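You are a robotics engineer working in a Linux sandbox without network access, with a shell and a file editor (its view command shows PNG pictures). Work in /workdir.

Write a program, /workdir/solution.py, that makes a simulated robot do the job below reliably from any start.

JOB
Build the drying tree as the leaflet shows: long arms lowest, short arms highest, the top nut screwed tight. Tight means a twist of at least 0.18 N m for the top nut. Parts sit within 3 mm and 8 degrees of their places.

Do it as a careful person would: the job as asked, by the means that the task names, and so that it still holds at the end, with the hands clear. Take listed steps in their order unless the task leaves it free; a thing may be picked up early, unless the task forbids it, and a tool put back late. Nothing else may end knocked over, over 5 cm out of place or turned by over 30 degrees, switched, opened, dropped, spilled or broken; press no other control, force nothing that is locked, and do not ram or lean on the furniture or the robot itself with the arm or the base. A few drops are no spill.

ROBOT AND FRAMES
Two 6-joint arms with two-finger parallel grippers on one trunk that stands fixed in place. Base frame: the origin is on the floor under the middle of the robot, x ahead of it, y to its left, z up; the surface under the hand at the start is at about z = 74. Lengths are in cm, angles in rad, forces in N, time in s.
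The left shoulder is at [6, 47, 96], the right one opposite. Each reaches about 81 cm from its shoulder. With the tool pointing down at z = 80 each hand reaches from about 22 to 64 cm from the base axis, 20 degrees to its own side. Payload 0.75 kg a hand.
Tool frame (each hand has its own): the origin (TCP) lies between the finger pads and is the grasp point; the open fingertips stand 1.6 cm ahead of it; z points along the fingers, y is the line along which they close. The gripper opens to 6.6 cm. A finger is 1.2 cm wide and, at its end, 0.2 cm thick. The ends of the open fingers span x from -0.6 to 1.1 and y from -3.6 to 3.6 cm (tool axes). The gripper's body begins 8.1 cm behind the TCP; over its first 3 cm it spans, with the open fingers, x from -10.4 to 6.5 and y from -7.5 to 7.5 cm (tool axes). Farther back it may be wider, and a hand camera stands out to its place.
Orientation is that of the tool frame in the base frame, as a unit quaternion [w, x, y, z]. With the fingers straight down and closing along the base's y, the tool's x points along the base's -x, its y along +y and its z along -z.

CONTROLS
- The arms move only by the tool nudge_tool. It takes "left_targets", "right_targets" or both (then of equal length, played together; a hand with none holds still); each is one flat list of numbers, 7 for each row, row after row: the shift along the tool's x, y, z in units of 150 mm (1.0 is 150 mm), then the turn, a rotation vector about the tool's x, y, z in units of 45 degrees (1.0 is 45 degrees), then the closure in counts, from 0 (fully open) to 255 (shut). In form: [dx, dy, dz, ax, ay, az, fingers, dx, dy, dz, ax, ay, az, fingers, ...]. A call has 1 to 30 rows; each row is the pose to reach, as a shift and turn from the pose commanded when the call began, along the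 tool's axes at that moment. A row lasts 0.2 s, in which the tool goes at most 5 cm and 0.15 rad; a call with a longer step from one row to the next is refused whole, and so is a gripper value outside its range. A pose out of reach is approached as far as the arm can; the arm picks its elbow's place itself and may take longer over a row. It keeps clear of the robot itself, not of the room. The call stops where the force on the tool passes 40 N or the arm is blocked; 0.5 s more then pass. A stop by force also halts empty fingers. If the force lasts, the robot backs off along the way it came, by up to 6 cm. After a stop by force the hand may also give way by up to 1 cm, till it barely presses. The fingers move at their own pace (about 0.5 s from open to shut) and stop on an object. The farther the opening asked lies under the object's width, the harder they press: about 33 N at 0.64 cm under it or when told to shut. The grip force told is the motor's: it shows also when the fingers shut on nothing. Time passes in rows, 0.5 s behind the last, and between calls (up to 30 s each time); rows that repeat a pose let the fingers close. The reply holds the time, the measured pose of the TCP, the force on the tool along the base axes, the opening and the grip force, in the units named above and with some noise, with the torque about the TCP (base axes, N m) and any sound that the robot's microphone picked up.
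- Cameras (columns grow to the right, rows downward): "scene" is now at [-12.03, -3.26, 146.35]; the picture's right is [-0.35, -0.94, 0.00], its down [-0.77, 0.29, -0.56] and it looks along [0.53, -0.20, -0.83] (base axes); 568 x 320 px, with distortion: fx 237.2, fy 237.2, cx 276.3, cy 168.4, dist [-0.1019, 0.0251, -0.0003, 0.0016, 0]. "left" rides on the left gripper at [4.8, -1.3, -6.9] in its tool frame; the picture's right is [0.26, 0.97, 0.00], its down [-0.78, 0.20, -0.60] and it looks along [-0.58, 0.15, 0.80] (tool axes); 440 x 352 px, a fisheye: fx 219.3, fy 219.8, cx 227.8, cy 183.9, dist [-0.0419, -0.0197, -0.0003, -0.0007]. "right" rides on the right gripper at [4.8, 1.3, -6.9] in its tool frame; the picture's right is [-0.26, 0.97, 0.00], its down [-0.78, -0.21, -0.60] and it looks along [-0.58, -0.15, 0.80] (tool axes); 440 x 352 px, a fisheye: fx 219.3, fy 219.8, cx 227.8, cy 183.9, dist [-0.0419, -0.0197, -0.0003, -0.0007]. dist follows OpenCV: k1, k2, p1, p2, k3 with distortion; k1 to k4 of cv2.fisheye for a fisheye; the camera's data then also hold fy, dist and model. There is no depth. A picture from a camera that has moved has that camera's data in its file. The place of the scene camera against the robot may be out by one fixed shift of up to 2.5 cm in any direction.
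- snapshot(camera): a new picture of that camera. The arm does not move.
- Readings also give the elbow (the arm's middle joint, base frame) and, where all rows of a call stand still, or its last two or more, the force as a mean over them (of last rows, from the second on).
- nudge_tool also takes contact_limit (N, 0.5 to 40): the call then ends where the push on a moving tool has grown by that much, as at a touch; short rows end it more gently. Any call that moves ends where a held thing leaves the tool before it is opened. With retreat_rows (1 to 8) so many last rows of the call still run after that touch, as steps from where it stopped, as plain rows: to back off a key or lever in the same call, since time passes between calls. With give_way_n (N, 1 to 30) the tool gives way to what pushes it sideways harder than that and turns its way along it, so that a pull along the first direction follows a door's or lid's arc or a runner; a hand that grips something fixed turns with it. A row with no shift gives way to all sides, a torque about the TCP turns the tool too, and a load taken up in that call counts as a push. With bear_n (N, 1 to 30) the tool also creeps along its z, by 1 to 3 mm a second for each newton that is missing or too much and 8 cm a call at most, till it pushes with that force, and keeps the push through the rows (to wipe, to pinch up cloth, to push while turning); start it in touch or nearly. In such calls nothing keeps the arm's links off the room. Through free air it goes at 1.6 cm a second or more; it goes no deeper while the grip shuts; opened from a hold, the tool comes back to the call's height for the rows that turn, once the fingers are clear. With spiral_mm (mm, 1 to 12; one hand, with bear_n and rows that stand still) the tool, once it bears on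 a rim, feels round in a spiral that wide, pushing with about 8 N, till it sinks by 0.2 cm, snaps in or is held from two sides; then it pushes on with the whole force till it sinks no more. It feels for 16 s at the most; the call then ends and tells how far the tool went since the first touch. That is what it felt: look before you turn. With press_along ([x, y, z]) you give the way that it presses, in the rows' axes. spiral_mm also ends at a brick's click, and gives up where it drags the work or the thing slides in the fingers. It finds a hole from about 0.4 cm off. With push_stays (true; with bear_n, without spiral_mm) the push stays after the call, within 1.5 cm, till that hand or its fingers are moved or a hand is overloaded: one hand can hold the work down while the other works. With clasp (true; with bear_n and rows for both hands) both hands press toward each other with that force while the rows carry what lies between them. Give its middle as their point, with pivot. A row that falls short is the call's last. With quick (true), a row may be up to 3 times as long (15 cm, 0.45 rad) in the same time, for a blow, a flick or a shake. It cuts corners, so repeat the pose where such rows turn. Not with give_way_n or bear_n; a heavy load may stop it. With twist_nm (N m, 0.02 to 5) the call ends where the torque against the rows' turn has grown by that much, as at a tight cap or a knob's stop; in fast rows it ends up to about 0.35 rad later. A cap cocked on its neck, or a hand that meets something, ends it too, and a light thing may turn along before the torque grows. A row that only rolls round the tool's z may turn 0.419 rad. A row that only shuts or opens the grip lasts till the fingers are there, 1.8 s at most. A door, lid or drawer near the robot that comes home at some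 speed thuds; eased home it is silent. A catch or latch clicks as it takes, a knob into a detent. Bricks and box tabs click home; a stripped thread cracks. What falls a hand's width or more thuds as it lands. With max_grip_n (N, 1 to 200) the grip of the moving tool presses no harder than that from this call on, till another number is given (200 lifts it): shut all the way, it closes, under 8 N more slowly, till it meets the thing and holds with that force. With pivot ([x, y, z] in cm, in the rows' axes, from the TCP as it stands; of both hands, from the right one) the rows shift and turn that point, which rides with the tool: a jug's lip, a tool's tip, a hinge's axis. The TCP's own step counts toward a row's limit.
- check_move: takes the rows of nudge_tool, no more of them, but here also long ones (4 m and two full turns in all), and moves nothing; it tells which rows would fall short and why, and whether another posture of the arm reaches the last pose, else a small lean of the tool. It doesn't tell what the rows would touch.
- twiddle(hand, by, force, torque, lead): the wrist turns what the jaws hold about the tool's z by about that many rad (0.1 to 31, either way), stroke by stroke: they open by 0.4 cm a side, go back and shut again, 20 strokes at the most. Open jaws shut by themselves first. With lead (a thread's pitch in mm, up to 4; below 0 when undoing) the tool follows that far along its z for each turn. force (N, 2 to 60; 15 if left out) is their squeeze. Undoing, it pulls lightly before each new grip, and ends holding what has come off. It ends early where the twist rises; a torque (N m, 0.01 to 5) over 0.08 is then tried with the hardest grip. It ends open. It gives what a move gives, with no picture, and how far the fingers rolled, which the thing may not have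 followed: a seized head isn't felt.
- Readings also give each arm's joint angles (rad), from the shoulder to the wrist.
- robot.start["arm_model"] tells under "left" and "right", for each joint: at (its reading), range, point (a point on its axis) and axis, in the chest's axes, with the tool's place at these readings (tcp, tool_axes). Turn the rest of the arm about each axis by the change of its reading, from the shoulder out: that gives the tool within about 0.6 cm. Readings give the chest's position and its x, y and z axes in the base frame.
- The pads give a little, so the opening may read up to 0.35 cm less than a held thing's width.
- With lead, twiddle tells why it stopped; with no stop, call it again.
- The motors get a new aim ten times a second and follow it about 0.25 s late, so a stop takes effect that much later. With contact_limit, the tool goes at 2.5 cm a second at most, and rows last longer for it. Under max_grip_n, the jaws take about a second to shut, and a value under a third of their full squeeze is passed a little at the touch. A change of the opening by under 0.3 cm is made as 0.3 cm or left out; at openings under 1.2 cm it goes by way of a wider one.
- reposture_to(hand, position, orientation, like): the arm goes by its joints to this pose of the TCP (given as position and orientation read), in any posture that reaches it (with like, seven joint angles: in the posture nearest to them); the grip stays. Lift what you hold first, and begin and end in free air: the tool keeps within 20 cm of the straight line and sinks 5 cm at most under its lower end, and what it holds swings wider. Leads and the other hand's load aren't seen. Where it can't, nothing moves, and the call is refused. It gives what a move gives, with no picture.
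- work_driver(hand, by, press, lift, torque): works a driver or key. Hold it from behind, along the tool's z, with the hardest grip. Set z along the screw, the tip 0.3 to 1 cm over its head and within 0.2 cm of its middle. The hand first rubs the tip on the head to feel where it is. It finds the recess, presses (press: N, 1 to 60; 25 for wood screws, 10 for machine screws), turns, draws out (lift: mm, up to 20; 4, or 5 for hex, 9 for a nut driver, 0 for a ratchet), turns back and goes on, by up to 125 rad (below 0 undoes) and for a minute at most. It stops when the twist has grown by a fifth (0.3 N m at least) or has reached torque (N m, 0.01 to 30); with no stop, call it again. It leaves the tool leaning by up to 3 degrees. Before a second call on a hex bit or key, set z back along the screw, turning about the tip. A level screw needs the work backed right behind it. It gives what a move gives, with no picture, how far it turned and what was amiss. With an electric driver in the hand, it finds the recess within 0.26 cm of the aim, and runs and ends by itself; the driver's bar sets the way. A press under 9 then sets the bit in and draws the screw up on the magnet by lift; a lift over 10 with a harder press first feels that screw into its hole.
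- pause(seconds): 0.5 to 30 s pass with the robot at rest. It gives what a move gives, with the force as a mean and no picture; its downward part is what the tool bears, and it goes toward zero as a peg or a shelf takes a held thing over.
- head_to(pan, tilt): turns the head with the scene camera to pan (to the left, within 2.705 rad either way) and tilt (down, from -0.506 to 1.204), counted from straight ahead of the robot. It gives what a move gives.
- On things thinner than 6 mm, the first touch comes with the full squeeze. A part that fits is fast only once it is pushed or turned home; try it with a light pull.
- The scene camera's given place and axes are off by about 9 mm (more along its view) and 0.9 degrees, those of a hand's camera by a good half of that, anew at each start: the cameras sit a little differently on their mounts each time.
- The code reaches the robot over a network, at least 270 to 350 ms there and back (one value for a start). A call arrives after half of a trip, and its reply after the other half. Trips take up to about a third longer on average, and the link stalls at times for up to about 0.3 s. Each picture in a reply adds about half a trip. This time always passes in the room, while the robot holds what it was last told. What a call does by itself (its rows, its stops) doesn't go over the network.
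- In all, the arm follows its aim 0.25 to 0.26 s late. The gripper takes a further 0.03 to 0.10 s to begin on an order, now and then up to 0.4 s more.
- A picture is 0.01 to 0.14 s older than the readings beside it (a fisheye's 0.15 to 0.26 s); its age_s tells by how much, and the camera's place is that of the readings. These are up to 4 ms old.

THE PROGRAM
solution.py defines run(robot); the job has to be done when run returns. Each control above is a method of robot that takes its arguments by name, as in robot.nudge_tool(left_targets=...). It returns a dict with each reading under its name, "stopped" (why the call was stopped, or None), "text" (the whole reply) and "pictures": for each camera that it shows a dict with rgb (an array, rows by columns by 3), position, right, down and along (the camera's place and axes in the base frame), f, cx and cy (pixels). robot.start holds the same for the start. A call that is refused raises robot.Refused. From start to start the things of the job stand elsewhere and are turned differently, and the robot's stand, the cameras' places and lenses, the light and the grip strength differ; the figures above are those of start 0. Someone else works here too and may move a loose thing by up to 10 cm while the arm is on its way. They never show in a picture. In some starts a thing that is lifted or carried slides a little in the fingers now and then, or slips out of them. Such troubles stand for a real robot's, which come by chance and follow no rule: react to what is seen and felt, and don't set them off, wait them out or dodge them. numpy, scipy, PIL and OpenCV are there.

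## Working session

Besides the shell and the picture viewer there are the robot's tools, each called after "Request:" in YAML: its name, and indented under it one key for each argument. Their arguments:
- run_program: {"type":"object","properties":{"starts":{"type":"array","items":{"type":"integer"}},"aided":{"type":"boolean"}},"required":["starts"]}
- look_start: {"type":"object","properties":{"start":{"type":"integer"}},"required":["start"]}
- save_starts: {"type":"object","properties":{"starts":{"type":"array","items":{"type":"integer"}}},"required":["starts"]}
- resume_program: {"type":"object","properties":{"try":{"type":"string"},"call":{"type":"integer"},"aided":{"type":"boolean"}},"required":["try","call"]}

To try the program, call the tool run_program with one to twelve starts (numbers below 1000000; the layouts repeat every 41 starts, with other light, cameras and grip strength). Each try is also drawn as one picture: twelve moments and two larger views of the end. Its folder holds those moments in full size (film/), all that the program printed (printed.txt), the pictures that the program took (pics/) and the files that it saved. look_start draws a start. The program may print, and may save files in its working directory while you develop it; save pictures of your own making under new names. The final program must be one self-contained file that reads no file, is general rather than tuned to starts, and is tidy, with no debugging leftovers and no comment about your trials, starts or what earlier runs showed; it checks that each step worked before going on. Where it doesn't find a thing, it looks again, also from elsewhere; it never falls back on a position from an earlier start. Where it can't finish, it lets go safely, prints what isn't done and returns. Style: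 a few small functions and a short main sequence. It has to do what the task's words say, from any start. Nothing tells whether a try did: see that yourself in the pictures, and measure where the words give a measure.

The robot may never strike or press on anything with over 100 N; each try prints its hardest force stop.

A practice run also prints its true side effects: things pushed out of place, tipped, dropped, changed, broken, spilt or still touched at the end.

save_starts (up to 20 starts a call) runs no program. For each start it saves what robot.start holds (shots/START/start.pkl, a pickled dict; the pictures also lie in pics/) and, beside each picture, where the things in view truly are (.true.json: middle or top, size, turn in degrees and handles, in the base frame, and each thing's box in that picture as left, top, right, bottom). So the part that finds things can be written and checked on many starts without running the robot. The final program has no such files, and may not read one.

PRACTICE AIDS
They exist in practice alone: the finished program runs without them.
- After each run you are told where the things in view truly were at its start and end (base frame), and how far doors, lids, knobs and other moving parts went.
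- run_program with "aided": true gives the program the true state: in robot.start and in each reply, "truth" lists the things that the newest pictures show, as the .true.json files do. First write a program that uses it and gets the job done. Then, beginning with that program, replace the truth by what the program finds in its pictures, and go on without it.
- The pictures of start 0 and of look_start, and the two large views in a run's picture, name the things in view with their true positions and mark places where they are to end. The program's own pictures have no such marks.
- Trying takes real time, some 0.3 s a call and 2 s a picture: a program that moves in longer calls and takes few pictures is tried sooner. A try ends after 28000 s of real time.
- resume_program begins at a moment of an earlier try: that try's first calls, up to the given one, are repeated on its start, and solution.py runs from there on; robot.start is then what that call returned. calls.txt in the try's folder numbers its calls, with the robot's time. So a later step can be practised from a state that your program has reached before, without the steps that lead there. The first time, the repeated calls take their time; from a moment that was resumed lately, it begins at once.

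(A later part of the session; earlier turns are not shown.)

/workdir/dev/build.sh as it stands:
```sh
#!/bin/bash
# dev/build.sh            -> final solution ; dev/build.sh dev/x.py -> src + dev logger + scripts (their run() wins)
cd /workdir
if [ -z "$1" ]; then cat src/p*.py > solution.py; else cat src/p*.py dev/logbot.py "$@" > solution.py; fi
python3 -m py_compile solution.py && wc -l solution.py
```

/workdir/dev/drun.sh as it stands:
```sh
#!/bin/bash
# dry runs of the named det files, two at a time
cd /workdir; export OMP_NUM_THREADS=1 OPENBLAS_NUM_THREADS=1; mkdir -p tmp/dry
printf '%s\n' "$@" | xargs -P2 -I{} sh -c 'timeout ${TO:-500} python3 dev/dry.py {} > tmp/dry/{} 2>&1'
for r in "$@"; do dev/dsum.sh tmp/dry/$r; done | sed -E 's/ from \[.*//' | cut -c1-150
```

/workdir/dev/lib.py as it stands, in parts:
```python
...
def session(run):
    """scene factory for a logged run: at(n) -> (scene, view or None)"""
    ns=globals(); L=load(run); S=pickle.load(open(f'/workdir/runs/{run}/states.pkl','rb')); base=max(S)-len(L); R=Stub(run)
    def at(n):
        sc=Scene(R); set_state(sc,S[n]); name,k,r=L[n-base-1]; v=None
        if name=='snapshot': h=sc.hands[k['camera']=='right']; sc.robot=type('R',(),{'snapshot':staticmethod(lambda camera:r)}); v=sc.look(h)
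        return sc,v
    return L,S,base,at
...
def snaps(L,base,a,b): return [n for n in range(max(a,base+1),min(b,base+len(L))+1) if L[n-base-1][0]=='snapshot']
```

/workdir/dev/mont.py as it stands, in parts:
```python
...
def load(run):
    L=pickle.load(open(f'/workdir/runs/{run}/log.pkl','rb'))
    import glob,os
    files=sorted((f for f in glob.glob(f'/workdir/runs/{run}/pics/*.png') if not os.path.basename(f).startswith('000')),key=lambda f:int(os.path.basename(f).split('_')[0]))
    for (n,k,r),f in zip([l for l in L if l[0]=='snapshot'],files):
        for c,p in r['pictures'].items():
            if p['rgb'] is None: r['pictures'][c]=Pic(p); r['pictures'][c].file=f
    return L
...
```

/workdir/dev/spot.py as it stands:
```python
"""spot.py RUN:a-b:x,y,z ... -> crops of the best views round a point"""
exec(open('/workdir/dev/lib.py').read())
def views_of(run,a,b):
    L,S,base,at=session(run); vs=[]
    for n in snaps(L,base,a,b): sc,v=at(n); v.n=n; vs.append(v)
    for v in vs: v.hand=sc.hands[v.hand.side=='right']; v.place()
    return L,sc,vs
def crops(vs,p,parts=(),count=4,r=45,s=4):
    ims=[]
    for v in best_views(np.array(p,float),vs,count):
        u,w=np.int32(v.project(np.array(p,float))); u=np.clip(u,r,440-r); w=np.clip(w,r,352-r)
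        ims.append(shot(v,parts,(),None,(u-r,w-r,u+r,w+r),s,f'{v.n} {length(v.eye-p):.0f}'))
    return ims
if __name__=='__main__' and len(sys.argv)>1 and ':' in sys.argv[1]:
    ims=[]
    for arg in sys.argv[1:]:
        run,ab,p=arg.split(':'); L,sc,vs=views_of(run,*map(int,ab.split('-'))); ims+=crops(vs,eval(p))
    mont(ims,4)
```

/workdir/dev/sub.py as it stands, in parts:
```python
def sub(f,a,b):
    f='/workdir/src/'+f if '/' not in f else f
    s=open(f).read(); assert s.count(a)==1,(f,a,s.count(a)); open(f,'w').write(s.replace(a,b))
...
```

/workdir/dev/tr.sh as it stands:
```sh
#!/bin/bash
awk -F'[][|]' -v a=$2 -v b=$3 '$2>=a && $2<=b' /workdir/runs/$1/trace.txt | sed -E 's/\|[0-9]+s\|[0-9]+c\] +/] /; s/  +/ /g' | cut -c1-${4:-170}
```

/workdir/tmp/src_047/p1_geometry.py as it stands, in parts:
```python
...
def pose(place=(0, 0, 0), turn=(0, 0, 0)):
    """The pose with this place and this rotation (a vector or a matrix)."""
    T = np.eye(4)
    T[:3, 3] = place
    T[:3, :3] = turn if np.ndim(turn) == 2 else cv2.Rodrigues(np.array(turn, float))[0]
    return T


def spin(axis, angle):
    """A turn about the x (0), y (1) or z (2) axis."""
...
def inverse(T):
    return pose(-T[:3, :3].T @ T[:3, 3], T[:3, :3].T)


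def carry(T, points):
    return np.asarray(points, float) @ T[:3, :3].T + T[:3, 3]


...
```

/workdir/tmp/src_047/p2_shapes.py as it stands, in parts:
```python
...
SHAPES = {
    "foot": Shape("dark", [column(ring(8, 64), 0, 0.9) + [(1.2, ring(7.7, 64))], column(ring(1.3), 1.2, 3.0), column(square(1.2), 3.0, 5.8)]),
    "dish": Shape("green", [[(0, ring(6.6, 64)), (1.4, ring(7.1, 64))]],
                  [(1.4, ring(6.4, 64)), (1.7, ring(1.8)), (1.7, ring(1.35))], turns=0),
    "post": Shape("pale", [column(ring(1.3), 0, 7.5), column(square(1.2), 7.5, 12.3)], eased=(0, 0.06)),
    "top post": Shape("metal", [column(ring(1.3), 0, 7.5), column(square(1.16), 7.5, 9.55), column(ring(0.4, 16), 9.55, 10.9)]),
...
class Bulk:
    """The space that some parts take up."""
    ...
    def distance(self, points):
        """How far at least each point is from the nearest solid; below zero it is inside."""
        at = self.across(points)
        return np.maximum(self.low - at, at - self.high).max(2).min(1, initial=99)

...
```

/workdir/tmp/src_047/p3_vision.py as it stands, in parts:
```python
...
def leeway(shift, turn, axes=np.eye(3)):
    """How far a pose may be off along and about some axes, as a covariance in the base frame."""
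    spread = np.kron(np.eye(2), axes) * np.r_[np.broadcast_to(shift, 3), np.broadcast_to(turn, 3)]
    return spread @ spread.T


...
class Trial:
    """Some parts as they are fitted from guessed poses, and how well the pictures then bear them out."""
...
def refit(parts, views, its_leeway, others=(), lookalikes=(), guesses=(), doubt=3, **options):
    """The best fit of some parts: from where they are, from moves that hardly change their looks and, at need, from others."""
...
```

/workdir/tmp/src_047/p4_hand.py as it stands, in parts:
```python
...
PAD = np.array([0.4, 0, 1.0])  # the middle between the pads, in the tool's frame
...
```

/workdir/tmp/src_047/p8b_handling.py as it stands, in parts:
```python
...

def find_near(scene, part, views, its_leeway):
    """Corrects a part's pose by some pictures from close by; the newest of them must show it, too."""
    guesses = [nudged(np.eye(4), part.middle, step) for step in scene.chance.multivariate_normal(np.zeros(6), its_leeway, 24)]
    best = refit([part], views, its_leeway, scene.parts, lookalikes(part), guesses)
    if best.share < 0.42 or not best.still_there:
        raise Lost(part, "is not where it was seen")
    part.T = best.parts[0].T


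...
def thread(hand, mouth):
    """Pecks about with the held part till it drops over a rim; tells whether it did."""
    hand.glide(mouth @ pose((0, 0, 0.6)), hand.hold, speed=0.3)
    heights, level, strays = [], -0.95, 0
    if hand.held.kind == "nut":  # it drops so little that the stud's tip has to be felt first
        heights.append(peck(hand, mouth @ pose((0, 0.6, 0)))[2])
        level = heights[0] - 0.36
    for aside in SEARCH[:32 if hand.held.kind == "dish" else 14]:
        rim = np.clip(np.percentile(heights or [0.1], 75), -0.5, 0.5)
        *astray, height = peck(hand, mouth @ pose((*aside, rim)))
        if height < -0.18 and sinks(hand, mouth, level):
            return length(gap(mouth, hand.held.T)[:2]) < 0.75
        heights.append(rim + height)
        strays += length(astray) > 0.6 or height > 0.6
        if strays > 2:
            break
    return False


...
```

```bash
cd /workdir && sed -n 79,140p src/p2_shapes.py; sed -n 1,45p src/p1_geometry.py; cat dev/dry.py | head -90
```

```text
ORDER = ["foot", "dish", "post", "hub", *["long arm"] * 4, "post", "hub", *["medium arm"] * 4,
         "top post", "hub", *["short arm"] * 4, "nut"]


def rests(kind):
    """The ways in which a part may rest on the table."""
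    shape, side = SHAPES[kind], np.pi / 2
    if "arm" in kind:
        turns = [spin(0, side), spin(0, -side), spin(1, 1.85 / shape.high[0, 0]), spin(0, np.pi) @ spin(1, 0.9 / shape.high[0, 0])]
    else:
        turns = [spin(1, lean) for lean in {"foot": [0], "dish": [0], "nut": [0, 1.3, side, np.pi]}.get(kind, [0, side])]
    return [raised(T, TABLE - carry(T, shape.points)[:, 2].min()) for T in turns]


class Part:
    def __init__(self, kind, T):
        self.kind, self.shape, self.T = kind, SHAPES[kind], T

    @property
    def middle(self):
        return carry(self.T, self.shape.middle)

    @property
    def skin(self):
        return carry(self.T, self.shape.skin)

    @property
    def fallen(self):
        """0 for an arm or an upright part, 1 for a part on its side and 2 for one on its head."""
        return ("arm" not in self.kind) * round(1 - self.T[2, 2])

    @property
    def surfaced(self):
        """Its pose, raised where it seems sunk into the table."""
        return raised(self.T, max(TABLE - self.skin[:, 2].min(), 0))


class Bulk:
    """The space that some parts take up."""

    def __init__(self, parts):
        self.axes, self.low, self.high = np.zeros((0, 9, 3)), np.zeros((0, 9)), np.zeros((0, 9))
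        for part in parts:
            axes = SLABS @ part.T[:3, :3].T
            self.axes = np.r_[self.axes, [axes] * len(part.shape.low)]
            self.low = np.r_[self.low, part.shape.low + axes @ part.T[:3, 3]]
            self.high = np.r_[self.high, part.shape.high + axes @ part.T[:3, 3]]

    def across(self, points):
        return (points @ self.axes.reshape(-1, 3).T).reshape(len(points), *self.low.shape)

    def distance(self, points):
        """How far at least each point is from the nearest solid; below zero it is inside."""
        at = self.across(points)
        return np.maximum(self.low - at, at - self.high).max(2).min(1, initial=99)

    def hides(self, points, eye, margin):
        """Which solid, grown by the margin, stands between which point and the eye."""
        at = self.across(points)
        way = self.across(eye[None]) - at + 1e-9
        first, second = (self.low - margin - at) / way, (self.high + margin - at) / way
        return np.minimum(first, second).max(2).clip(0) < np.maximum(first, second).min(2).clip(None, 1)
"""Builds the drying tree: foot, dish, three storeys (post, hub, four arms) and the top nut.

Lengths are in cm and angles in rad. A pose is a 4x4 matrix in the base frame. Every part is found
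by fitting its edges in the hand cameras' pictures; every move is checked against all known parts.
"""
import itertools
from collections import Counter
from contextlib import suppress
from copy import copy
from functools import cache, cached_property, partial

import cv2
import numpy as np
from scipy import ndimage
from scipy.linalg import block_diag
from scipy.optimize import least_squares
from scipy.spatial.distance import cdist

TABLE = 74.0


class Trouble(Exception):
    """A step did not work."""


class NoWay(Trouble):
    """A move was not begun, as things stand in its way."""


class Lost(Trouble):
    """A part is not where it was thought to be."""

    def __init__(self, part, why):
        super().__init__(f"the {part.kind} {why}")
        self.part = part


class Dropped(Lost):
    """A part has left the jaws."""


# ------------------------------------------------------------------ poses and the arms' geometry

def pose(place=(0, 0, 0), turn=(0, 0, 0)):
    """The pose with this place and this rotation (a vector or a matrix)."""
exec(open('/workdir/dev/lib.py').read())
import traceback
from scipy.spatial.transform import Rotation as Rot
exec(open('/workdir/dev/trace.py').read())
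class Fake:
    class Refused(Exception): pass
    def __init__(s,run):
        s.start=Stub(run).start; s.r=dict(s.start); s.n=0; s.clock=0; s.T={}; s.floor={'left':0,'right':0}; s.states={}
        for h in ('left','right'):
            w,*v=unit(np.array(s.start[h+'_orientation'],float)); s.T[h]=pose(s.start[h+'_position'],unit(np.array(v))*2*np.arctan2(length(v),w))
    def nudge_tool(s,**k):
        s.n+=1
        for h in ('left','right'):
            if h+'_targets' in k:
                R=np.reshape(k[h+'_targets'],(-1,7)); assert len(R)<=30,len(R); s.clock+=len(R)*.2+1; P=[np.eye(4)]+[unscrew(r[:6]*np.repeat([15,np.pi/4],3)) for r in R]
                for a,b in zip(P,P[1:]):
                    g=gap(a,b)
                    if length(g[:3])>5 or length(g[3:])>(.419 if length(g[:3])<.01 else .15): raise s.Refused(str(g))
                hand=s.scene.hands[h=='right']; q=joints_for(h,tool_at(h,hand.read+hand.lead)@P[-1]); d=q-hand.read; q=hand.read+d-d.clip(-FRICTION,FRICTION)
                s.T[h]=tool_at(h,q); s.r[h+'_position']=s.T[h][:3,3]; s.r[h+'_orientation']=np.roll(Rot.from_matrix(s.T[h][:3,:3]).as_quat(),1); s.r[h+'_grip_width']=max(s.floor[h],6.6*(1-R[-1,6]/255))
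        s.r['stopped']=None; return dict(s.r)
    def snapshot(s,camera):
        s.n+=1; s.clock+=.6; h=s.scene.hands[camera=='right']; T=tool_at(camera,h.read)@h.stated_mount
        return {'pictures':{camera:{**s.start['pictures'][camera],'position':T[:3,3],'right':T[:3,0],'down':T[:3,1],'along':T[:3,2]}}}
find_near=lambda *a:None; check_hold=lambda *a:True; fit=lambda *a:None; support=lambda *a:(100,100,50); mark=lambda *a:None
look_again=measure_stem=lambda *a:None
def height_left(scene,part,*a): return 0,1
_stroke=stroke
def stroke(hand): _stroke(hand); return False
def tighten(hand): return True
def slide(hand,goal): hand.glide(goal,hand.hold)
def thread(hand,mouth): hand.glide(mouth,hand.hold); hand.robot.clock+=15; return True
traced('take',lambda s,h,p,g,l:s.robot.floor.__setitem__(h.side,g.width-.1))
_follow=Hand.follow
def follow(h,path,**k):
    sp=Space(h.robot.scene,h); q0=h.q; c=[sp.clearance(q) for q in np.linspace(q0,path[-1],25)]
    if min(c[1:])<min(0.0,c[0]-.1): print('   !! clearance',np.round(c[0],2),np.round(min(c),2),np.round(c[-1],2),traceback.extract_stack()[-3].name)
    _follow(h,path,**k)
Hand.follow=follow
_route=Space.route
def why(sp,q):
    balls=sp.hand.balls(q,sp.width); load=layer(0.1,carry(tool_at(sp.hand.side,q),sp.load)); B=np.r_[balls[:-3],load]; g=sp.gaps(B); k=g.argmin()
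    outer,own=np.r_[balls[:-14],load],np.r_[balls[-9:],BASES]; it=(cdist(outer[:,:3],own[:,:3])-own[:,3]-outer[:,3:]).min()
    return f'q {q} tool {tool_at(sp.hand.side,q)[:3,3]} gap {g[k]:.2f} ball {k}/{len(balls)} {B[k]} bulk {(sp.bulk.distance(B[:,:3])-B[:,3]).min():.2f} other {(cdist(B[:,:3],sp.other[:,:3])-sp.other[:,3]-B[:,3:]).min():.2f} self {it:.2f}'
def route(sp,goal,margin):
    try: return _route(sp,goal,margin)
    except NoWay:
        for q in (sp.hand.q,goal): print('      ',why(sp,q),'out',len(sp.way_out(q,margin,True)))
        pickle.dump((state_of(sp.scene),sp.hand.side,goal,margin),open(f'/workdir/tmp/fail_{RUN}.pkl','wb'))
        if STOP: sys.exit()
        raise
Space.route=route
import os; STOP=os.environ.get('STOP')
def scene_of(run):
    P,H,V,things=pickle.load(open(f'/workdir/tmp/det_{run}.pkl','rb')); sc=Scene(Fake(run.rstrip('d'))); sc.robot.scene=sc; sc.parts=[Part(*p) for p in P]; sc.things=things
    for h,d in zip(sc.hands,H): h.offset,h.mount,h.white,h.vivid=d
    return sc
def dry(run):
    global RUN; run,*span=run.split(':'); RUN=run; sc=scene_of(run); print('=====',run)
    if span:
        foot=[p for p in sc.parts if p.kind=='foot'][0]
        for q in completed([Part('foot',choose_site(sc,foot))])[:int(span[0])-1]:
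            p=min((p for p in sc.loose if p.kind==q.kind),key=lambda p:(p.fallen,p.middle[0])); p.T=q.T; sc.tree.append(p)
        for h in sc.hands: q=joints_for(h.side,MIRROR[h.side]@looking((32,-60,100),-0.4)@MIRROR[h.side]); _follow(h,[q])
    try:
        while not sc.tight and not (span and len(sc.tree)>=int(span[-1])): build(sc)
        withdraw(sc); _say(sc,'DONE')
    except Exception: traceback.print_exc(limit=-4,file=sys.stdout); _say(sc,'FAILED')
    return sc
if __name__=='__main__':
    for run in sys.argv[1:]: dry(run)
```

```bash
cd /workdir && cp -r src tmp/src_048 && cat > tmp/e2.py <<'EOF'
import sys; sys.path.insert(0,'/workdir/dev')
from sub import sub
f='/workdir/src/p8b_handling.py'
sub(f,'''    find_near(scene, part, views, its_leeway)
    return views
''','''    find_near(scene, part, views, its_leeway)
    if "arm" in part.kind and part in scene.loose:  # from afar, its peg may have been taken for its tip
        end_for_end = part.T @ pose((part.shape.high[0, 0] - 0.6, 0, 1.2)) @ spin(1, np.pi) @ inverse(part.T)
        part.T = refit([part], views, its_leeway, scene.parts, [end_for_end], doubt=2).parts[0].T
    return views
''')
sub(f,'''    heights, level, strays = [], -0.95, 0
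''','''    heights, level, strays = [], -1.2 if "arm" in hand.held.kind else -0.95, 0
''')
EOF
python3 tmp/e2.py; cat > tmp/q11.py <<'EOF'
import sys; runs=sys.argv[1:]; sys.argv=sys.argv[:1]
exec(open('/workdir/dev/spot.py').read())
import re
def over(kind): return pose((SHAPES[kind].high[0,0]-0.6,0,1.2),(0,np.pi,0))
lw=leeway((0.8, 0.8, 0.25),(0.02, 0.02, 0.1))
for run in runs:
    L,S,base,at=session(run); out=[]; ds=[]
    for l in open(f'/workdir/runs/{run}/trace.txt'):
        m=re.match(r'\[(\d+)\|.*near (\w+ arm) .*/3$',l.strip())
        if not m: continue
        n=int(m.group(1)); ns=snaps(L,base,n-12,n)[-3:]; sc=at(ns[-1])[0]
        if sc.holder: continue
        vs=[at(k)[1] for k in ns]
        h=vs[0].hand; pad=carry(vs[0].T@inverse(h.mount),PAD+[0,0,4.5])
        p=min((p for p in sc.parts if p.kind==m.group(2)),key=lambda p:Bulk([p]).distance(pad[None])[0])
        find_near(sc,p,vs,lw)
        a=max(Trial([p],[p.T],vs,lw,sc.parts,4).merit,Trial([p],[p.T],vs,lw,sc.parts,12).merit-1); b=Trial([p],[p.T@over(p.kind)],vs,lw,sc.parts,9)
        ds.append(a-b.merit)
        if ds[-1]<1.5: out.append(f"{n}{'u' if p.T[2,2]>.8 else 's'}:{ds[-1]:.1f}")
    print(run,len(ds),'>2:',sum(np.array(ds)>2),' '.join(out),flush=True)
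EOF
export OMP_NUM_THREADS=1 OPENBLAS_NUM_THREADS=1; (timeout 560 python3 tmp/q11.py $(ls runs | grep -E "^048|^038") > tmp/r0.txt 2>&1 &) ; timeout 560 python3 tmp/q11.py $(ls runs | grep -E "^046|^040") > tmp/r1.txt 2>&1; sleep 15; cat tmp/r0.txt tmp/r1.txt
```

```text
038_start29 16 >2: 15 626s:0.6
038_start30 2 >2: 2 
038_start31 12 >2: 10 595u:-1.3
038_start32 14 >2: 14 
038_start33 13 >2: 13 
038_start34 13 >2: 13 
038_start35 14 >2: 14 
038_start36 12 >2: 12 
048_start413 14 >2: 14 
048_start417 13 >2: 12 367u:1.4
048_start418 16 >2: 15 1203u:-3.5
048_start421 13 >2: 13 
048_start423 13 >2: 13 
048_start424 13 >2: 13 
048_start426 13 >2: 13 
048_start436 13 >2: 13 
048_start447 13 >2: 11 418u:-0.7 784u:1.1
048_start450 12 >2: 12 
040_start124 12 >2: 12 
040_start125 16 >2: 15 
040_start63 12 >2: 12 
040_start64 4 >2: 4 
040_start65 13 >2: 12 
040_start66 12 >2: 12 
040_start79 16 >2: 16 
040_start80 13 >2: 12 541u:0.8
046_start210 12 >2: 12 
046_start222 15 >2: 15 
046_start224 14 >2: 13 
046_start248 14 >2: 13 830u:-0.1
046_start250 13 >2: 13 
046_start255 14 >2: 13 
046_start264 14 >2: 13 1217u:-0.1
046_start273 14 >2: 14 
046_start64 12 >2: 12 
```

```bash
cd /workdir; dev/tr.sh 048_start436 91 330 150 | grep -v "near\|hold share\|base moved\|slid\|height left\|lined up\|taken"; dev/tr.sh 048_start436 595 790 150; echo; dev/tr.sh 048_start450 0 275 150
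```

```text
[91] surveyed, missing {}
[91] 1 foot
[91] site [31.12 7.87 0.96] from [48.23 11.08 1.34]
[91] take hub@29,2,75 left tilt 0 w5.9 fit at [-0. 0. 1.2]
[116] put hub@59,48,75
[116] take medium arm@34,15,75(up -0.0) left tilt 0 w1.2 - at [11.8 0.2 0.6]
[141] put medium arm@55,57,75(up 0.0)
[141] take foot@48,11,77 left tilt 0 w2.6 fit at [-0. 0. 2.2]
[175] dragged to [42.57 9.84 1.35] goal [42.53 10.01 1.21]
[175] take foot@43,10,77 left tilt 0 w2.6 fit at [ 0. -0. 2.2]
[207] dragged to [36.8 8.86 1.27] goal [36.84 8.86 1.16]
[207] take foot@37,9,77 left tilt 11 w2.6 fit at [-0. -0. 2.2]
[239] dragged to [30.88 7.78 1.09] goal [31.12 7.87 0.96]
[239] 2 dish
[241] take nut@63,-33,76 right tilt 11 w3.3 - at [0. 0. 2.6]
[267] put nut@27,-7,76
[270] take dish@60,30,75 left tilt 0 w3.6 fit at [ 0. -0. 1.3]
[303] thread True pecks 1 -19,-37,-92 >-19,-35,-149
[310] thread True pecks 2 6,7,-1 -0,5,-99 >-0,7,-169
[315] 3 post
[317] take post@56,-7,80 right tilt 23 w1.2 fit at [-0. -0. 9.5]
[595] slid [ 0.22 -0.06 0.13] [-1.1 0.3 0.3] F [ 1.5 6.3 11. ]
[599] height left 0.04 share 0.57 views 1
[599] 9 post
[599] take post@64,-9,80 right tilt 45 w1.2 fit at [-0. 0. 9.5]
[604] near post [0.12 0.03 0.28] [0. 0.1 2.4] share 0.58/1
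[609] near post [ 0.04 -0.01 0.01] [ 0.1 0.4 -0.9] share 0.63/3
[609] TROUBLE NoWay: the post cannot be taken as it lies now <build add_part fetch lift take_from_table take before>
[672] tree moved [-0.02 0.21 -0.36] [-0.3 0.3 -0.5] share 0.63/5
[672] looked again, missing {}
[672] 9 post
[672] take post@64,-9,80 right tilt 45 w1.2 fit at [-0. 0. 9.5]
[675] near post [ 0.1 -0.08 0.28] [-0.6 -0.1 0.6] share 0.59/1
[679] near post [ 0.05 -0.02 -0.01] [0. 0.2 1.2] share 0.59/3
[682] near post [-0.03 0.01 0. ] [0.2 0.4 1.4] share 0.60/4
[682] TROUBLE NoWay: the post cannot be taken as it lies now <build add_part fetch lift take_from_table take before>
[743] tree moved [ 0. 0.02 -0.07] [ 0.3 0.2 -0.3] share 0.72/5
[743] looked again, missing {}
[743] 9 post
[743] take post@64,-9,80 right tilt 34 w2.6 - at [-0.2 0.2 6. ]
[746] near post [ 0.06 -0.08 0.29] [0.9 0.1 0.1] share 0.70/1
[750] near post [-0.02 0.03 -0. ] [ 0.1 0. -0.6] share 0.66/3
[753] near post [-0.02 0.04 0.03] [0.2 0.1 0.2] share 0.67/4
[758] taken pad off [ 0.11 -0.11 0.02] turn [ 0. 1.3 -0. ] w 2.46
[760] hold share 0.54/1 pad [-0.07 0.12 0. ] turn [-0.2 -1.3 0.2] w 2.46
[764] hold share 0.60/1 pad [ 0.01 -0.01 0.01] turn [-0. 0.2 0. ] w 2.46
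[772] put post@52,-6,80
[774] take post@52,-6,80 left tilt 34 w1.2 fit at [ 0. -0. 9.5]
[778] near post [0. 0.22 0.09] [ 0.4 -0. -0.4] share 0.86/1
[783] near post [ 0.02 -0.06 -0.01] [-0.2 0. 0.8] share 0.78/3
[787] near post [-0. 0.01 0.03] [0.1 0.1 0.9] share 0.79/4

[149] surveyed, missing {}
[149] 1 foot
[149] site [31.12 -7.87 -0.18] from [42.26 -8.81 -0.05]
[149] take foot@42,-9,77 right tilt 0 w2.6 fit at [0. 0. 2.2]
[152] near foot [-0.02 0.14 0.1 ] [0.7 0.3 0.6] share 0.69/1
[157] near foot [-0.02 0.01 -0.02] [ 0.1 -0.1 1.1] share 0.72/3
[160] near foot [ 0.01 0. -0.01] [-0. 0. 0.3] share 0.71/4
[163] taken pad off [0. 0.05 0.03] turn [-0. -0.2 -0. ] w 2.55
[172] near foot [ 0.01 -0.13 0.06] [0.4 0.2 6.8] share 0.63/1
[180] near foot [-0.03 -0.01 -0.03] [0.4 0. 1.3] share 0.71/3
[180] dragged to [36.46 -8.29 -0.06] goal [36.69 -8.34 -0.12]
[180] take foot@36,-8,77 right tilt 1 w2.6 fit at [0. 0. 2.2]
[186] near foot [ 0.14 -0.19 0.03] [-1.1 -0.6 1.1] share 0.93/1
[190] near foot [ 0.01 -0. -0.02] [-0.1 0. -0.6] share 0.89/3
[193] near foot [-0. 0.01 0.01] [ 0. -0. 0.4] share 0.88/4
[196] taken pad off [ 0. 0.02 -0.1 ] turn [-0. -0.3 -0. ] w 2.57
[205] near foot [ 0.13 -0.18 0.06] [-0.2 -0.2 9.6] share 0.91/1
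[214] TROUBLE Lost: the foot is not where it was seen <build place_foot drag examine find_near>
[244] looked again, missing {}
[244] 1 foot
[244] site [31.12 -7.87 -0.18] from [ 33.74 -13.23 -0.09]
[244] take foot@34,-13,77 right tilt 0 w2.6 fit at [-0. 0. 2.2]
[247] near foot [-0.09 -0.09 0.04] [-0.4 0.6 -1.8] share 0.95/1
[251] near foot [-0.02 -0.03 0.01] [-0. 0. -0.1] share 0.95/3
[255] near foot [0.02 0.02 0. ] [ 0. -0. -0.2] share 0.93/4
[258] taken pad off [0.06 0.03 0.1 ] turn [0. 0.4 0. ] w 2.52
[267] near foot [ 0.13 -0.08 0.06] [-0.1 0.3 6.2] share 0.95/1
[274] near foot [-0.03 -0. -0. ] [-0.1 0.1 2. ] share 0.86/3
[274] dragged to [31.06 -8.23 -0.09] goal [31.12 -7.87 -0.18]
[274] 2 dish
```

```bash
cd /workdir && cat > tmp/q12.py <<'EOF'
exec(open('/workdir/dev/lib.py').read())
for run in ('046_start64','046_start210'):
    P,H,V,things=pickle.load(open(f'/workdir/tmp/det_{run}.pkl','rb')); Q=[]; n=Counter()
    for k,T in P:
        if 'arm' in k and T[2,2]>.9 and n[k]<2: n[k]+=1; T=T@pose((SHAPES[k].high[0,0]-0.6,0,1.2))@spin(1,np.pi)
        Q.append((k,T))
    pickle.dump((Q,H,V,things),open(f'/workdir/tmp/det_{run}d.pkl','wb'))
EOF
python3 tmp/q12.py; TO=500 dev/drun.sh 046_start64d 046_start210d; dev/build.sh dev/trace.py dev/job.py
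```

```text
046_start64d: [1186|2797s|99c] DONE takes 33 hand 12/12 put 0 trouble 0 clear 0 left 3 site [33.05 -9.18  0.56]
046_start210d: [1137|2663s|107c] DONE takes 32 hand 10/10 put 1 trouble 0 clear 0 left 3 site [31.12 -7.87  0.61]
2329 solution.py
```

Request:
run_program:
  starts: [492,498,502,504,507,512,513,520,522,418]

```text
start 492: the program ran to its end; ended at 2901 s after 1364 calls; force stops 0; side effects: none; picture: runs/049_start492/film.png
truly, at the start (base frame, cm): drying tree foot middle [45.8, -5.0, 76.9], turned -90.0 degrees; drip dish middle [57.0, 22.9, 74.8], turned -93.0 degrees; post middle [59.6, -22.0, 80.1], turned -96.0 degrees; hub middle [67.0, -38.2, 75.0], turned -105.0 degrees; long arm middle [36.4, 16.6, 76.5], turned 7.0 degrees; long arm middle [32.0, -18.9, 74.6], turned 179.0 degrees; long arm middle [35.9, 20.2, 76.5], turned 7.0 degrees; long arm middle [38.6, -29.9, 76.5], turned 6.0 degrees; post middle [55.8, -29.9, 80.1], turned -59.0 degrees; hub middle [61.9, -52.6, 75.0], turned -2.0 degrees; medium arm middle [32.3, 7.1, 74.6], turned 21.0 degrees; medium arm middle [37.5, -33.6, 76.5], turned 6.0 degrees; medium arm middle [46.0, 29.7, 74.6], turned 37.0 degrees; medium arm middle [37.9, -37.2, 76.5], turned 6.0 degrees; threaded top post middle [64.1, -25.8, 79.5], turned -83.0 degrees; hub middle [37.9, -56.2, 75.0], turned -5.0 degrees
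truly, at the end (base frame, cm): drying tree foot middle [30.6, -8.1, 76.9], turned -98.0 degrees; drip dish middle [30.5, -8.2, 76.0], turned 140.0 degrees; post middle [30.6, -8.1, 92.6], turned -51.0 degrees; hub middle [30.6, -8.1, 104.5], turned 39.0 degrees; long arm middle [24.0, 0.4, 86.3], turned 127.0 degrees; long arm middle [37.1, -16.8, 86.3], turned -53.0 degrees; long arm middle [22.0, -14.6, 86.3], turned -143.0 degrees; long arm middle [39.2, -1.6, 86.3], turned 37.0 degrees; hub middle [30.6, -8.1, 95.0], turned 83.0 degrees; medium arm middle [21.3, -7.1, 95.8], turned 173.0 degrees; medium arm middle [29.5, -17.4, 95.8], turned -97.0 degrees; medium arm middle [31.7, 1.1, 95.8], turned 83.0 degrees; medium arm middle [39.8, -9.3, 95.8], turned -7.0 degrees; threaded top post middle [30.6, -8.1, 101.5], turned -4.0 degrees; hub middle [30.6, -8.1, 85.5], turned 127.0 degrees; short arm middle [25.7, -2.1, 105.4], turned 129.0 degrees
21 parts, tight True {'pecks': 23, 'troubles': 1}
[1364] end; real 4450 s, cpu 208 s, 303 MB

start 498: the program ran to its end; ended at 2766 s after 1329 calls; force stops 0; side effects: none; picture: runs/049_start498/film.png
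truly, at the start (base frame, cm): drying tree foot middle [33.4, -5.3, 76.9], turned 153.0 degrees; drip dish middle [50.0, 22.5, 74.8], turned 92.0 degrees; post middle [59.5, -18.0, 80.1], turned -88.0 degrees; hub middle [55.5, -38.3, 75.0], turned -162.0 degrees; long arm middle [28.1, 12.7, 74.6], turned 3.0 degrees; long arm middle [32.4, -20.1, 76.5], turned -3.0 degrees; long arm middle [31.5, 25.6, 76.5], turned 0.0 degrees; long arm middle [32.2, -23.7, 76.5], turned -3.0 degrees; post middle [56.8, -29.1, 80.1], turned -111.0 degrees; hub middle [45.0, -34.4, 75.0], turned 2.0 degrees; medium arm middle [30.0, 29.2, 76.5], turned 0.0 degrees; medium arm middle [30.5, -27.2, 76.5], turned -3.0 degrees; medium arm middle [34.9, 54.2, 74.6], turned -47.0 degrees; medium arm middle [30.3, -30.8, 76.5], turned -3.0 degrees; threaded top post middle [65.1, -30.0, 79.5], turned -100.0 degrees; hub middle [29.1, -48.7, 75.0], turned 149.0 degrees
truly, at the end (base frame, cm): drying tree foot middle [31.4, -7.9, 76.9], turned 161.0 degrees; drip dish middle [31.5, -7.9, 76.0], turned 42.0 degrees; post middle [31.4, -7.9, 92.6], turned -151.0 degrees; hub middle [31.5, -7.9, 85.5], turned 26.0 degrees; long arm middle [41.1, -3.1, 86.3], turned 26.0 degrees; long arm middle [36.3, -17.5, 86.3], turned -64.0 degrees; long arm middle [21.8, -12.7, 86.2], turned -154.0 degrees; long arm middle [26.6, 1.8, 86.3], turned 116.0 degrees; post middle [31.5, -7.9, 83.1], turned 161.0 degrees; hub middle [31.4, -7.9, 104.5], turned -61.0 degrees; medium arm middle [34.2, 1.0, 95.8], turned 73.0 degrees; medium arm middle [40.3, -10.6, 95.8], turned -17.0 degrees; medium arm middle [28.7, -16.8, 95.8], turned -107.0 degrees; medium arm middle [22.6, -5.1, 95.8], turned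 163.0 degrees; threaded top post middle [31.4, -7.9, 101.5], turned -104.0 degrees; hub middle [31.4, -7.9, 95.0], turned -107.0 degrees
21 parts, tight True {'pecks': 26, 'troubles': 2}
[1329] end; real 4276 s, cpu 211 s, 300 MB

start 502: the program ran to its end; ended at 3225 s after 1516 calls; force stops 0; side effects: none; picture: runs/049_start502/film.png
truly, at the start (base frame, cm): drying tree foot middle [45.8, -5.0, 76.9], turned -90.0 degrees; drip dish middle [60.3, 23.2, 74.8], turned 8.0 degrees; post middle [51.6, -20.3, 80.1], turned -65.0 degrees; hub middle [44.1, -20.1, 75.0], turned 12.0 degrees; long arm middle [35.6, 19.9, 76.5], turned -20.0 degrees; long arm middle [36.5, -27.0, 76.5], turned 0.0 degrees; long arm middle [36.9, 23.2, 76.5], turned -20.0 degrees; long arm middle [36.5, -30.6, 76.5], turned 0.0 degrees; post middle [64.2, -25.9, 80.1], turned -87.0 degrees; hub middle [48.9, -36.4, 75.0], turned -85.0 degrees; medium arm middle [36.7, 9.1, 74.6], turned 18.0 degrees; medium arm middle [35.0, -34.2, 76.5], turned 0.0 degrees; medium arm middle [37.9, 30.5, 76.5], turned -20.0 degrees; medium arm middle [27.2, -12.4, 74.6], turned 87.0 degrees; threaded top post middle [57.5, -40.5, 79.5], turned -82.0 degrees; hub middle [62.9, -15.3, 75.0], turned 86.0 degrees
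truly, at the end (base frame, cm): drying tree foot middle [31.9, -8.5, 76.9], turned -100.0 degrees; drip dish middle [31.9, -8.4, 76.0], turned 29.0 degrees; hub middle [31.9, -8.5, 85.5], turned -144.0 degrees; long arm middle [38.2, -17.3, 86.3], turned -54.0 degrees; long arm middle [40.7, -2.2, 86.3], turned 36.0 degrees; long arm middle [23.1, -14.8, 86.3], turned -144.0 degrees; long arm middle [25.6, 0.3, 86.3], turned 126.0 degrees; post middle [31.9, -8.5, 92.6], turned -142.0 degrees; hub middle [31.9, -8.5, 95.0], turned 173.0 degrees; medium arm middle [30.7, -17.8, 95.8], turned -97.0 degrees; medium arm middle [33.1, 0.7, 95.8], turned 83.0 degrees; medium arm middle [22.7, -7.3, 95.8], turned 173.0 degrees; medium arm middle [41.1, -9.8, 95.8], turned -7.0 degrees; threaded top post middle [31.9, -8.5, 101.4], turned -5.0 degrees; hub middle [31.9, -8.5, 104.5], turned 127.0 degrees; short arm middle [27.2, -2.3, 105.4], turned 127.0 degrees
21 parts, tight True {'pecks': 48}
[1516] end; real 4730 s, cpu 280 s, 355 MB

start 504: the program ran to its end; ended at 3315 s after 1538 calls; force stops 0; side effects: none; picture: runs/049_start504/film.png
truly, at the start (base frame, cm): drying tree foot middle [41.4, 7.3, 76.9], turned -94.0 degrees; drip dish middle [55.4, 30.1, 74.8], turned 180.0 degrees; post middle [67.8, -11.4, 80.1], turned -88.0 degrees; hub middle [55.6, 2.6, 75.0], turned -31.0 degrees; long arm middle [34.6, 16.2, 74.6], turned -155.0 degrees; long arm middle [35.9, -17.1, 76.5], turned 1.0 degrees; long arm middle [36.5, 30.6, 76.5], turned 0.0 degrees; long arm middle [36.0, -20.7, 76.5], turned 1.0 degrees; post middle [51.7, -24.0, 80.1], turned -103.0 degrees; hub middle [59.7, -28.4, 75.0], turned -99.0 degrees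; medium arm middle [31.0, 22.8, 74.6], turned 0.0 degrees; medium arm middle [55.0, -11.5, 74.6], turned 113.0 degrees; medium arm middle [35.0, 37.8, 76.5], turned 0.0 degrees; medium arm middle [28.9, -39.2, 74.6], turned -41.0 degrees; threaded top post middle [70.9, -16.6, 79.5], turned -86.0 degrees; hub middle [33.8, -8.1, 75.0], turned 135.0 degrees
truly, at the end (base frame, cm): drying tree foot middle [30.9, 8.4, 76.9], turned -82.0 degrees; drip dish middle [30.8, 8.4, 76.0], turned 39.0 degrees; post middle [30.9, 8.4, 92.6], turned -41.0 degrees; hub middle [30.9, 8.4, 95.0], turned -87.0 degrees; long arm middle [39.4, 1.6, 86.3], turned -39.0 degrees; long arm middle [37.7, 16.8, 86.3], turned 51.0 degrees; long arm middle [22.6, 15.2, 86.3], turned 141.0 degrees; long arm middle [24.2, 0.0, 86.3], turned -129.0 degrees; post middle [30.9, 8.4, 83.1], turned -174.0 degrees; hub middle [30.9, 8.4, 104.5], turned -135.0 degrees; medium arm middle [31.5, -0.9, 95.8], turned -87.0 degrees; medium arm middle [30.4, 17.7, 95.8], turned 93.0 degrees; medium arm middle [21.6, 7.9, 95.8], turned -177.0 degrees; threaded top post middle [30.9, 8.4, 101.4], turned -88.0 degrees; hub middle [31.0, 8.4, 85.5], turned 141.0 degrees; short arm middle [36.4, 13.9, 105.4], turned 45.0 degrees
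too many troubles, the last: a move of the left hand was refused: row 1 steps farther than a row can; nothing moved
21 parts, tight False {'troubles': 6, 'pecks': 35}
[1532] end; real 4757 s, cpu 270 s, 304 MB

start 507: the program ran to its end; ended at 2504 s after 1206 calls; force stops 0; side effects: none; picture: runs/049_start507/film.png
truly, at the start (base frame, cm): drying tree foot middle [36.3, -5.4, 76.9], turned 168.0 degrees; drip dish middle [56.8, 11.6, 74.8], turned -21.0 degrees; post middle [61.3, -14.8, 80.1], turned -87.0 degrees; hub middle [62.9, -5.2, 75.0], turned -123.0 degrees; long arm middle [33.2, 20.1, 76.5], turned -15.0 degrees; long arm middle [41.3, -21.1, 76.5], turned 5.0 degrees; long arm middle [34.1, 23.6, 76.5], turned -15.0 degrees; long arm middle [41.6, -24.7, 76.5], turned 5.0 degrees; post middle [60.5, -35.1, 80.1], turned -82.0 degrees; hub middle [64.3, -53.3, 75.0], turned -73.0 degrees; medium arm middle [33.6, 27.4, 76.5], turned -15.0 degrees; medium arm middle [40.5, -28.4, 76.5], turned 5.0 degrees; medium arm middle [34.6, 30.9, 76.5], turned -15.0 degrees; medium arm middle [40.8, -32.0, 76.5], turned 5.0 degrees; threaded top post middle [64.1, -26.6, 79.5], turned -116.0 degrees; hub middle [51.9, -52.0, 75.0], turned -176.0 degrees
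truly, at the end (base frame, cm): drying tree foot middle [31.0, -7.7, 76.9], turned 170.0 degrees; drip dish middle [31.0, -7.7, 76.0], turned -95.0 degrees; post middle [31.0, -7.7, 92.6], turned -143.0 degrees; hub middle [31.0, -7.7, 104.5], turned -53.0 degrees; long arm middle [24.6, 1.1, 86.3], turned 126.0 degrees; long arm middle [37.3, -16.4, 86.3], turned -54.0 degrees; long arm middle [22.2, -14.0, 86.2], turned -144.0 degrees; long arm middle [39.8, -1.4, 86.3], turned 36.0 degrees; post middle [31.0, -7.7, 83.1], turned -100.0 degrees; hub middle [31.0, -7.7, 95.0], turned 172.0 degrees; medium arm middle [32.3, 1.5, 95.8], turned 82.0 degrees; medium arm middle [29.7, -16.9, 95.8], turned -98.0 degrees; medium arm middle [21.8, -6.4, 95.8], turned 172.0 degrees; medium arm middle [40.2, -9.0, 95.8], turned -8.0 degrees; threaded top post middle [31.0, -7.7, 101.5], turned -6.0 degrees; hub middle [31.0, -7.7, 85.5], turned 126.0 degrees
21 parts, tight True {'pecks': 28}
[1206] end; real 4137 s, cpu 192 s, 302 MB

start 512: the program ran to its end; ended at 3142 s after 1507 calls; force stops 0; side effects: none; picture: runs/049_start512/film.png
truly, at the start (base frame, cm): drying tree foot middle [50.4, -7.7, 76.9], turned -109.0 degrees; drip dish middle [56.4, 13.0, 74.8], turned -109.0 degrees; post middle [54.3, -24.9, 80.1], turned -111.0 degrees; hub middle [33.9, -11.8, 75.0], turned -79.0 degrees; long arm middle [28.1, -1.6, 74.6], turned -17.0 degrees; long arm middle [36.9, -28.0, 76.5], turned 3.0 degrees; long arm middle [36.5, 20.6, 76.5], turned 0.0 degrees; long arm middle [37.0, -31.6, 76.5], turned 3.0 degrees; post middle [60.7, -32.4, 80.1], turned -120.0 degrees; hub middle [74.0, -43.5, 75.0], turned 81.0 degrees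; medium arm middle [35.0, 24.2, 76.5], turned 0.0 degrees; medium arm middle [58.1, -53.2, 74.6], turned -20.0 degrees; medium arm middle [35.0, 27.8, 76.5], turned 0.0 degrees; medium arm middle [35.9, -38.9, 76.5], turned 3.0 degrees; threaded top post middle [51.3, -39.6, 79.5], turned -53.0 degrees; hub middle [41.4, -58.0, 75.0], turned -52.0 degrees
truly, at the end (base frame, cm): drying tree foot middle [38.2, -15.5, 76.9], turned -114.0 degrees; drip dish middle [38.1, -15.4, 76.0], turned 109.0 degrees; post middle [38.2, -15.5, 83.1], turned 157.0 degrees; hub middle [38.2, -15.5, 95.0], turned -112.0 degrees; long arm middle [28.2, -19.5, 86.3], turned -158.0 degrees; long arm middle [48.2, -11.4, 86.3], turned 22.0 degrees; long arm middle [34.1, -5.4, 86.3], turned 112.0 degrees; long arm middle [42.2, -25.5, 86.3], turned -68.0 degrees; post middle [38.2, -15.5, 92.6], turned -156.0 degrees; hub middle [38.2, -15.5, 104.5], turned -156.0 degrees; medium arm middle [29.6, -11.9, 95.8], turned 158.0 degrees; medium arm middle [41.7, -6.8, 95.8], turned 68.0 degrees; medium arm middle [34.7, -24.1, 95.8], turned -112.0 degrees; medium arm middle [46.8, -19.0, 95.8], turned -22.0 degrees; threaded top post middle [38.2, -15.5, 101.5], turned -109.0 degrees; hub middle [38.2, -15.5, 85.5], turned -158.0 degrees
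21 parts, tight True {'pecks': 27, 'troubles': 1}
[1507] end; real 4783 s, cpu 244 s, 305 MB

start 513: the program ran to its end; ended at 3239 s after 1535 calls; force stops 0; side effects: none; picture: runs/049_start513/film.png
truly, at the start (base frame, cm): drying tree foot middle [47.3, -11.0, 76.9], turned -94.0 degrees; drip dish middle [57.6, 9.6, 74.8], turned -47.0 degrees; post middle [49.3, -38.1, 80.1], turned -72.0 degrees; hub middle [52.3, -30.2, 75.0], turned -38.0 degrees; long arm middle [36.5, 12.0, 76.5], turned 0.0 degrees; long arm middle [35.6, -29.0, 76.5], turned 12.0 degrees; long arm middle [36.5, 15.6, 76.5], turned 0.0 degrees; long arm middle [36.3, -32.6, 76.5], turned 12.0 degrees; post middle [60.8, -27.0, 80.1], turned -87.0 degrees; hub middle [61.8, -5.2, 75.0], turned -92.0 degrees; medium arm middle [55.9, 31.9, 74.6], turned 169.0 degrees; medium arm middle [29.9, -19.4, 74.6], turned -17.0 degrees; medium arm middle [35.0, 22.8, 76.5], turned 0.0 degrees; medium arm middle [50.9, -56.6, 74.6], turned -170.0 degrees; threaded top post middle [61.8, -45.3, 79.5], turned -96.0 degrees; hub middle [48.1, -46.4, 75.0], turned -6.0 degrees
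truly, at the end (base frame, cm): drying tree foot middle [31.0, -7.7, 76.9], turned -97.0 degrees; drip dish middle [31.0, -7.8, 76.0], turned -116.0 degrees; post middle [30.9, -7.7, 83.1], turned 173.0 degrees; hub middle [30.9, -7.7, 95.0], turned -96.0 degrees; long arm middle [24.2, 0.8, 86.3], turned 128.0 degrees; long arm middle [39.5, -1.1, 86.3], turned 38.0 degrees; long arm middle [22.4, -14.4, 86.3], turned -142.0 degrees; long arm middle [37.6, -16.2, 86.3], turned -52.0 degrees; post middle [30.9, -7.7, 92.6], turned 40.0 degrees; hub middle [30.9, -7.7, 85.5], turned -142.0 degrees; medium arm middle [21.7, -6.8, 95.8], turned 174.0 degrees; medium arm middle [31.8, 1.5, 95.8], turned 84.0 degrees; medium arm middle [30.0, -17.0, 95.8], turned -96.0 degrees; threaded top post middle [30.9, -7.7, 101.5], turned -93.0 degrees; hub middle [30.9, -7.7, 104.5], turned 41.0 degrees; short arm middle [25.9, -1.8, 105.4], turned 131.0 degrees
21 parts, tight True {'pecks': 26, 'troubles': 1}
[1535] end; real 4736 s, cpu 249 s, 305 MB

start 520: the program ran to its end; ended at 3322 s after 1594 calls; force stops 0; side effects: none; picture: runs/049_start520/film.png
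truly, at the start (base frame, cm): drying tree foot middle [39.6, 4.3, 76.9], turned 178.0 degrees; drip dish middle [57.6, 37.6, 74.8], turned -10.0 degrees; post middle [51.8, -3.8, 80.1], turned -76.0 degrees; hub middle [62.2, -41.1, 75.0], turned -148.0 degrees; long arm middle [59.7, 16.7, 74.6], turned -83.0 degrees; long arm middle [33.9, -10.0, 74.6], turned -12.0 degrees; long arm middle [35.9, 28.6, 76.5], turned -5.0 degrees; long arm middle [33.2, -22.4, 76.5], turned 1.0 degrees; post middle [62.0, -14.0, 80.1], turned -125.0 degrees; hub middle [49.2, -22.5, 75.0], turned -63.0 degrees; medium arm middle [45.3, 16.2, 74.6], turned 165.0 degrees; medium arm middle [31.7, -26.0, 76.5], turned 1.0 degrees; medium arm middle [35.0, 35.9, 76.5], turned -5.0 degrees; medium arm middle [31.8, -29.6, 76.5], turned 1.0 degrees; threaded top post middle [54.5, -14.4, 79.5], turned -70.0 degrees; hub middle [42.4, -38.3, 75.0], turned 152.0 degrees
truly, at the end (base frame, cm): drying tree foot middle [31.7, 7.9, 76.9], turned -172.0 degrees; drip dish middle [31.8, 7.8, 76.0], turned -1.0 degrees; post middle [31.7, 7.9, 83.1], turned -82.0 degrees; hub middle [31.7, 7.9, 104.5], turned -127.0 degrees; long arm middle [23.1, 14.4, 86.3], turned 143.0 degrees; long arm middle [40.4, 1.5, 86.3], turned -37.0 degrees; long arm middle [38.3, 16.6, 86.3], turned 53.0 degrees; long arm middle [25.3, -0.7, 86.3], turned -127.0 degrees; post middle [31.7, 7.9, 92.6], turned -37.0 degrees; hub middle [31.8, 7.9, 85.5], turned 53.0 degrees; medium arm middle [33.0, -1.3, 95.8], turned -82.0 degrees; medium arm middle [22.5, 6.7, 95.8], turned -172.0 degrees; medium arm middle [30.4, 17.2, 95.8], turned 98.0 degrees; medium arm middle [40.9, 9.2, 95.8], turned 8.0 degrees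; threaded top post middle [31.7, 7.9, 101.4], turned 8.0 degrees; hub middle [31.7, 7.9, 95.0], turned 98.0 degrees
too many troubles, the last: no hand can get at the nut
20 parts, tight False {'troubles': 6, 'pecks': 43}
[1594] end; real 4206 s, cpu 299 s, 305 MB

start 522: the program ran to its end; ended at 3392 s after 1607 calls; force stops 0; side effects: none; picture: runs/049_start522/film.png
truly, at the start (base frame, cm): drying tree foot middle [51.3, 0.4, 76.9], turned 107.0 degrees; drip dish middle [64.3, 21.6, 74.8], turned 25.0 degrees; post middle [57.5, -15.3, 80.1], turned -88.0 degrees; hub middle [51.6, -21.8, 75.0], turned 83.0 degrees; long arm middle [29.5, -0.6, 74.6], turned -9.0 degrees; long arm middle [36.0, -25.7, 76.5], turned -1.0 degrees; long arm middle [37.4, 24.3, 76.5], turned 1.0 degrees; long arm middle [35.9, -29.3, 76.5], turned -1.0 degrees; post middle [61.3, -22.3, 80.1], turned -81.0 degrees; hub middle [36.4, -59.1, 75.0], turned -62.0 degrees; medium arm middle [35.8, 27.9, 76.5], turned 1.0 degrees; medium arm middle [34.3, -32.8, 76.5], turned -1.0 degrees; medium arm middle [35.7, 31.5, 76.5], turned 1.0 degrees; medium arm middle [34.3, -36.4, 76.5], turned -1.0 degrees; threaded top post middle [68.6, -35.6, 79.5], turned -62.0 degrees; hub middle [52.5, -30.9, 75.0], turned 44.0 degrees
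truly, at the end (base frame, cm): drying tree foot middle [30.9, -8.0, 76.9], turned 116.0 degrees; drip dish middle [30.8, -7.9, 76.0], turned -45.0 degrees; post middle [30.9, -8.0, 83.1], turned 25.0 degrees; hub middle [30.9, -8.0, 95.0], turned 116.0 degrees; long arm middle [27.0, -18.1, 86.3], turned -111.0 degrees; long arm middle [41.0, -11.9, 86.2], turned -21.0 degrees; long arm middle [34.7, 2.1, 86.3], turned 69.0 degrees; long arm middle [20.8, -4.1, 86.3], turned 159.0 degrees; post middle [30.9, -8.0, 92.6], turned -18.0 degrees; hub middle [30.9, -8.0, 85.5], turned -21.0 degrees; medium arm middle [22.5, -12.0, 95.8], turned -154.0 degrees; medium arm middle [26.8, 0.4, 95.8], turned 116.0 degrees; medium arm middle [39.3, -3.9, 95.8], turned 26.0 degrees; medium arm middle [34.9, -16.4, 95.8], turned -64.0 degrees; threaded top post middle [30.9, -8.0, 101.5], turned 29.0 degrees; hub middle [30.9, -8.0, 104.5], turned 72.0 degrees
21 parts, tight True {'troubles': 1, 'pecks': 31}
[1607] end; real 5049 s, cpu 289 s, 307 MB

start 418: the program ran to its end; ended at 3400 s after 1642 calls; force stops 0; side effects: none; picture: runs/049_start418/film.png
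truly, at the start (base frame, cm): drying tree foot middle [44.8, -3.0, 76.9], turned -173.0 degrees; drip dish middle [57.7, 20.5, 74.8], turned -131.0 degrees; post middle [58.2, -19.2, 80.1], turned -85.0 degrees; hub middle [68.2, -28.9, 75.0], turned 178.0 degrees; long arm middle [35.5, 22.0, 76.5], turned -1.0 degrees; long arm middle [38.3, -22.9, 76.5], turned 0.0 degrees; long arm middle [35.6, 25.6, 76.5], turned -1.0 degrees; long arm middle [38.3, -26.5, 76.5], turned 0.0 degrees; post middle [50.3, -18.4, 80.1], turned -77.0 degrees; hub middle [61.2, -7.9, 75.0], turned 165.0 degrees; medium arm middle [29.2, -1.7, 74.6], turned -102.0 degrees; medium arm middle [36.8, -30.1, 76.5], turned 0.0 degrees; medium arm middle [34.2, 32.8, 76.5], turned -1.0 degrees; medium arm middle [36.8, -33.7, 76.5], turned 0.0 degrees; threaded top post middle [54.8, -31.4, 79.5], turned -61.0 degrees; hub middle [53.9, -39.4, 75.0], turned 119.0 degrees
truly, at the end (base frame, cm): drying tree foot middle [31.5, -8.1, 76.9], turned 172.0 degrees; drip dish middle [31.4, -8.1, 76.0], turned 152.0 degrees; post middle [31.5, -8.1, 92.6], turned -50.0 degrees; hub middle [31.5, -8.1, 95.0], turned 85.0 degrees; long arm middle [24.9, 0.5, 86.3], turned 127.0 degrees; long arm middle [38.1, -16.7, 86.3], turned -53.0 degrees; long arm middle [22.9, -14.7, 86.3], turned -143.0 degrees; long arm middle [40.1, -1.5, 86.3], turned 37.0 degrees; post middle [31.5, -8.1, 83.1], turned 173.0 degrees; hub middle [31.5, -8.1, 104.5], turned -139.0 degrees; medium arm middle [40.8, -8.8, 95.8], turned -5.0 degrees; medium arm middle [30.7, -17.4, 95.8], turned -95.0 degrees; medium arm middle [22.2, -7.4, 95.8], turned 175.0 degrees; medium arm middle [32.2, 1.2, 95.8], turned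 85.0 degrees; threaded top post middle [31.5, -8.1, 101.5], turned -93.0 degrees; hub middle [31.5, -8.1, 85.5], turned -53.0 degrees
21 parts, tight True {'troubles': 2, 'pecks': 57}
[1642] end; real 5070 s, cpu 239 s, 306 MB
```

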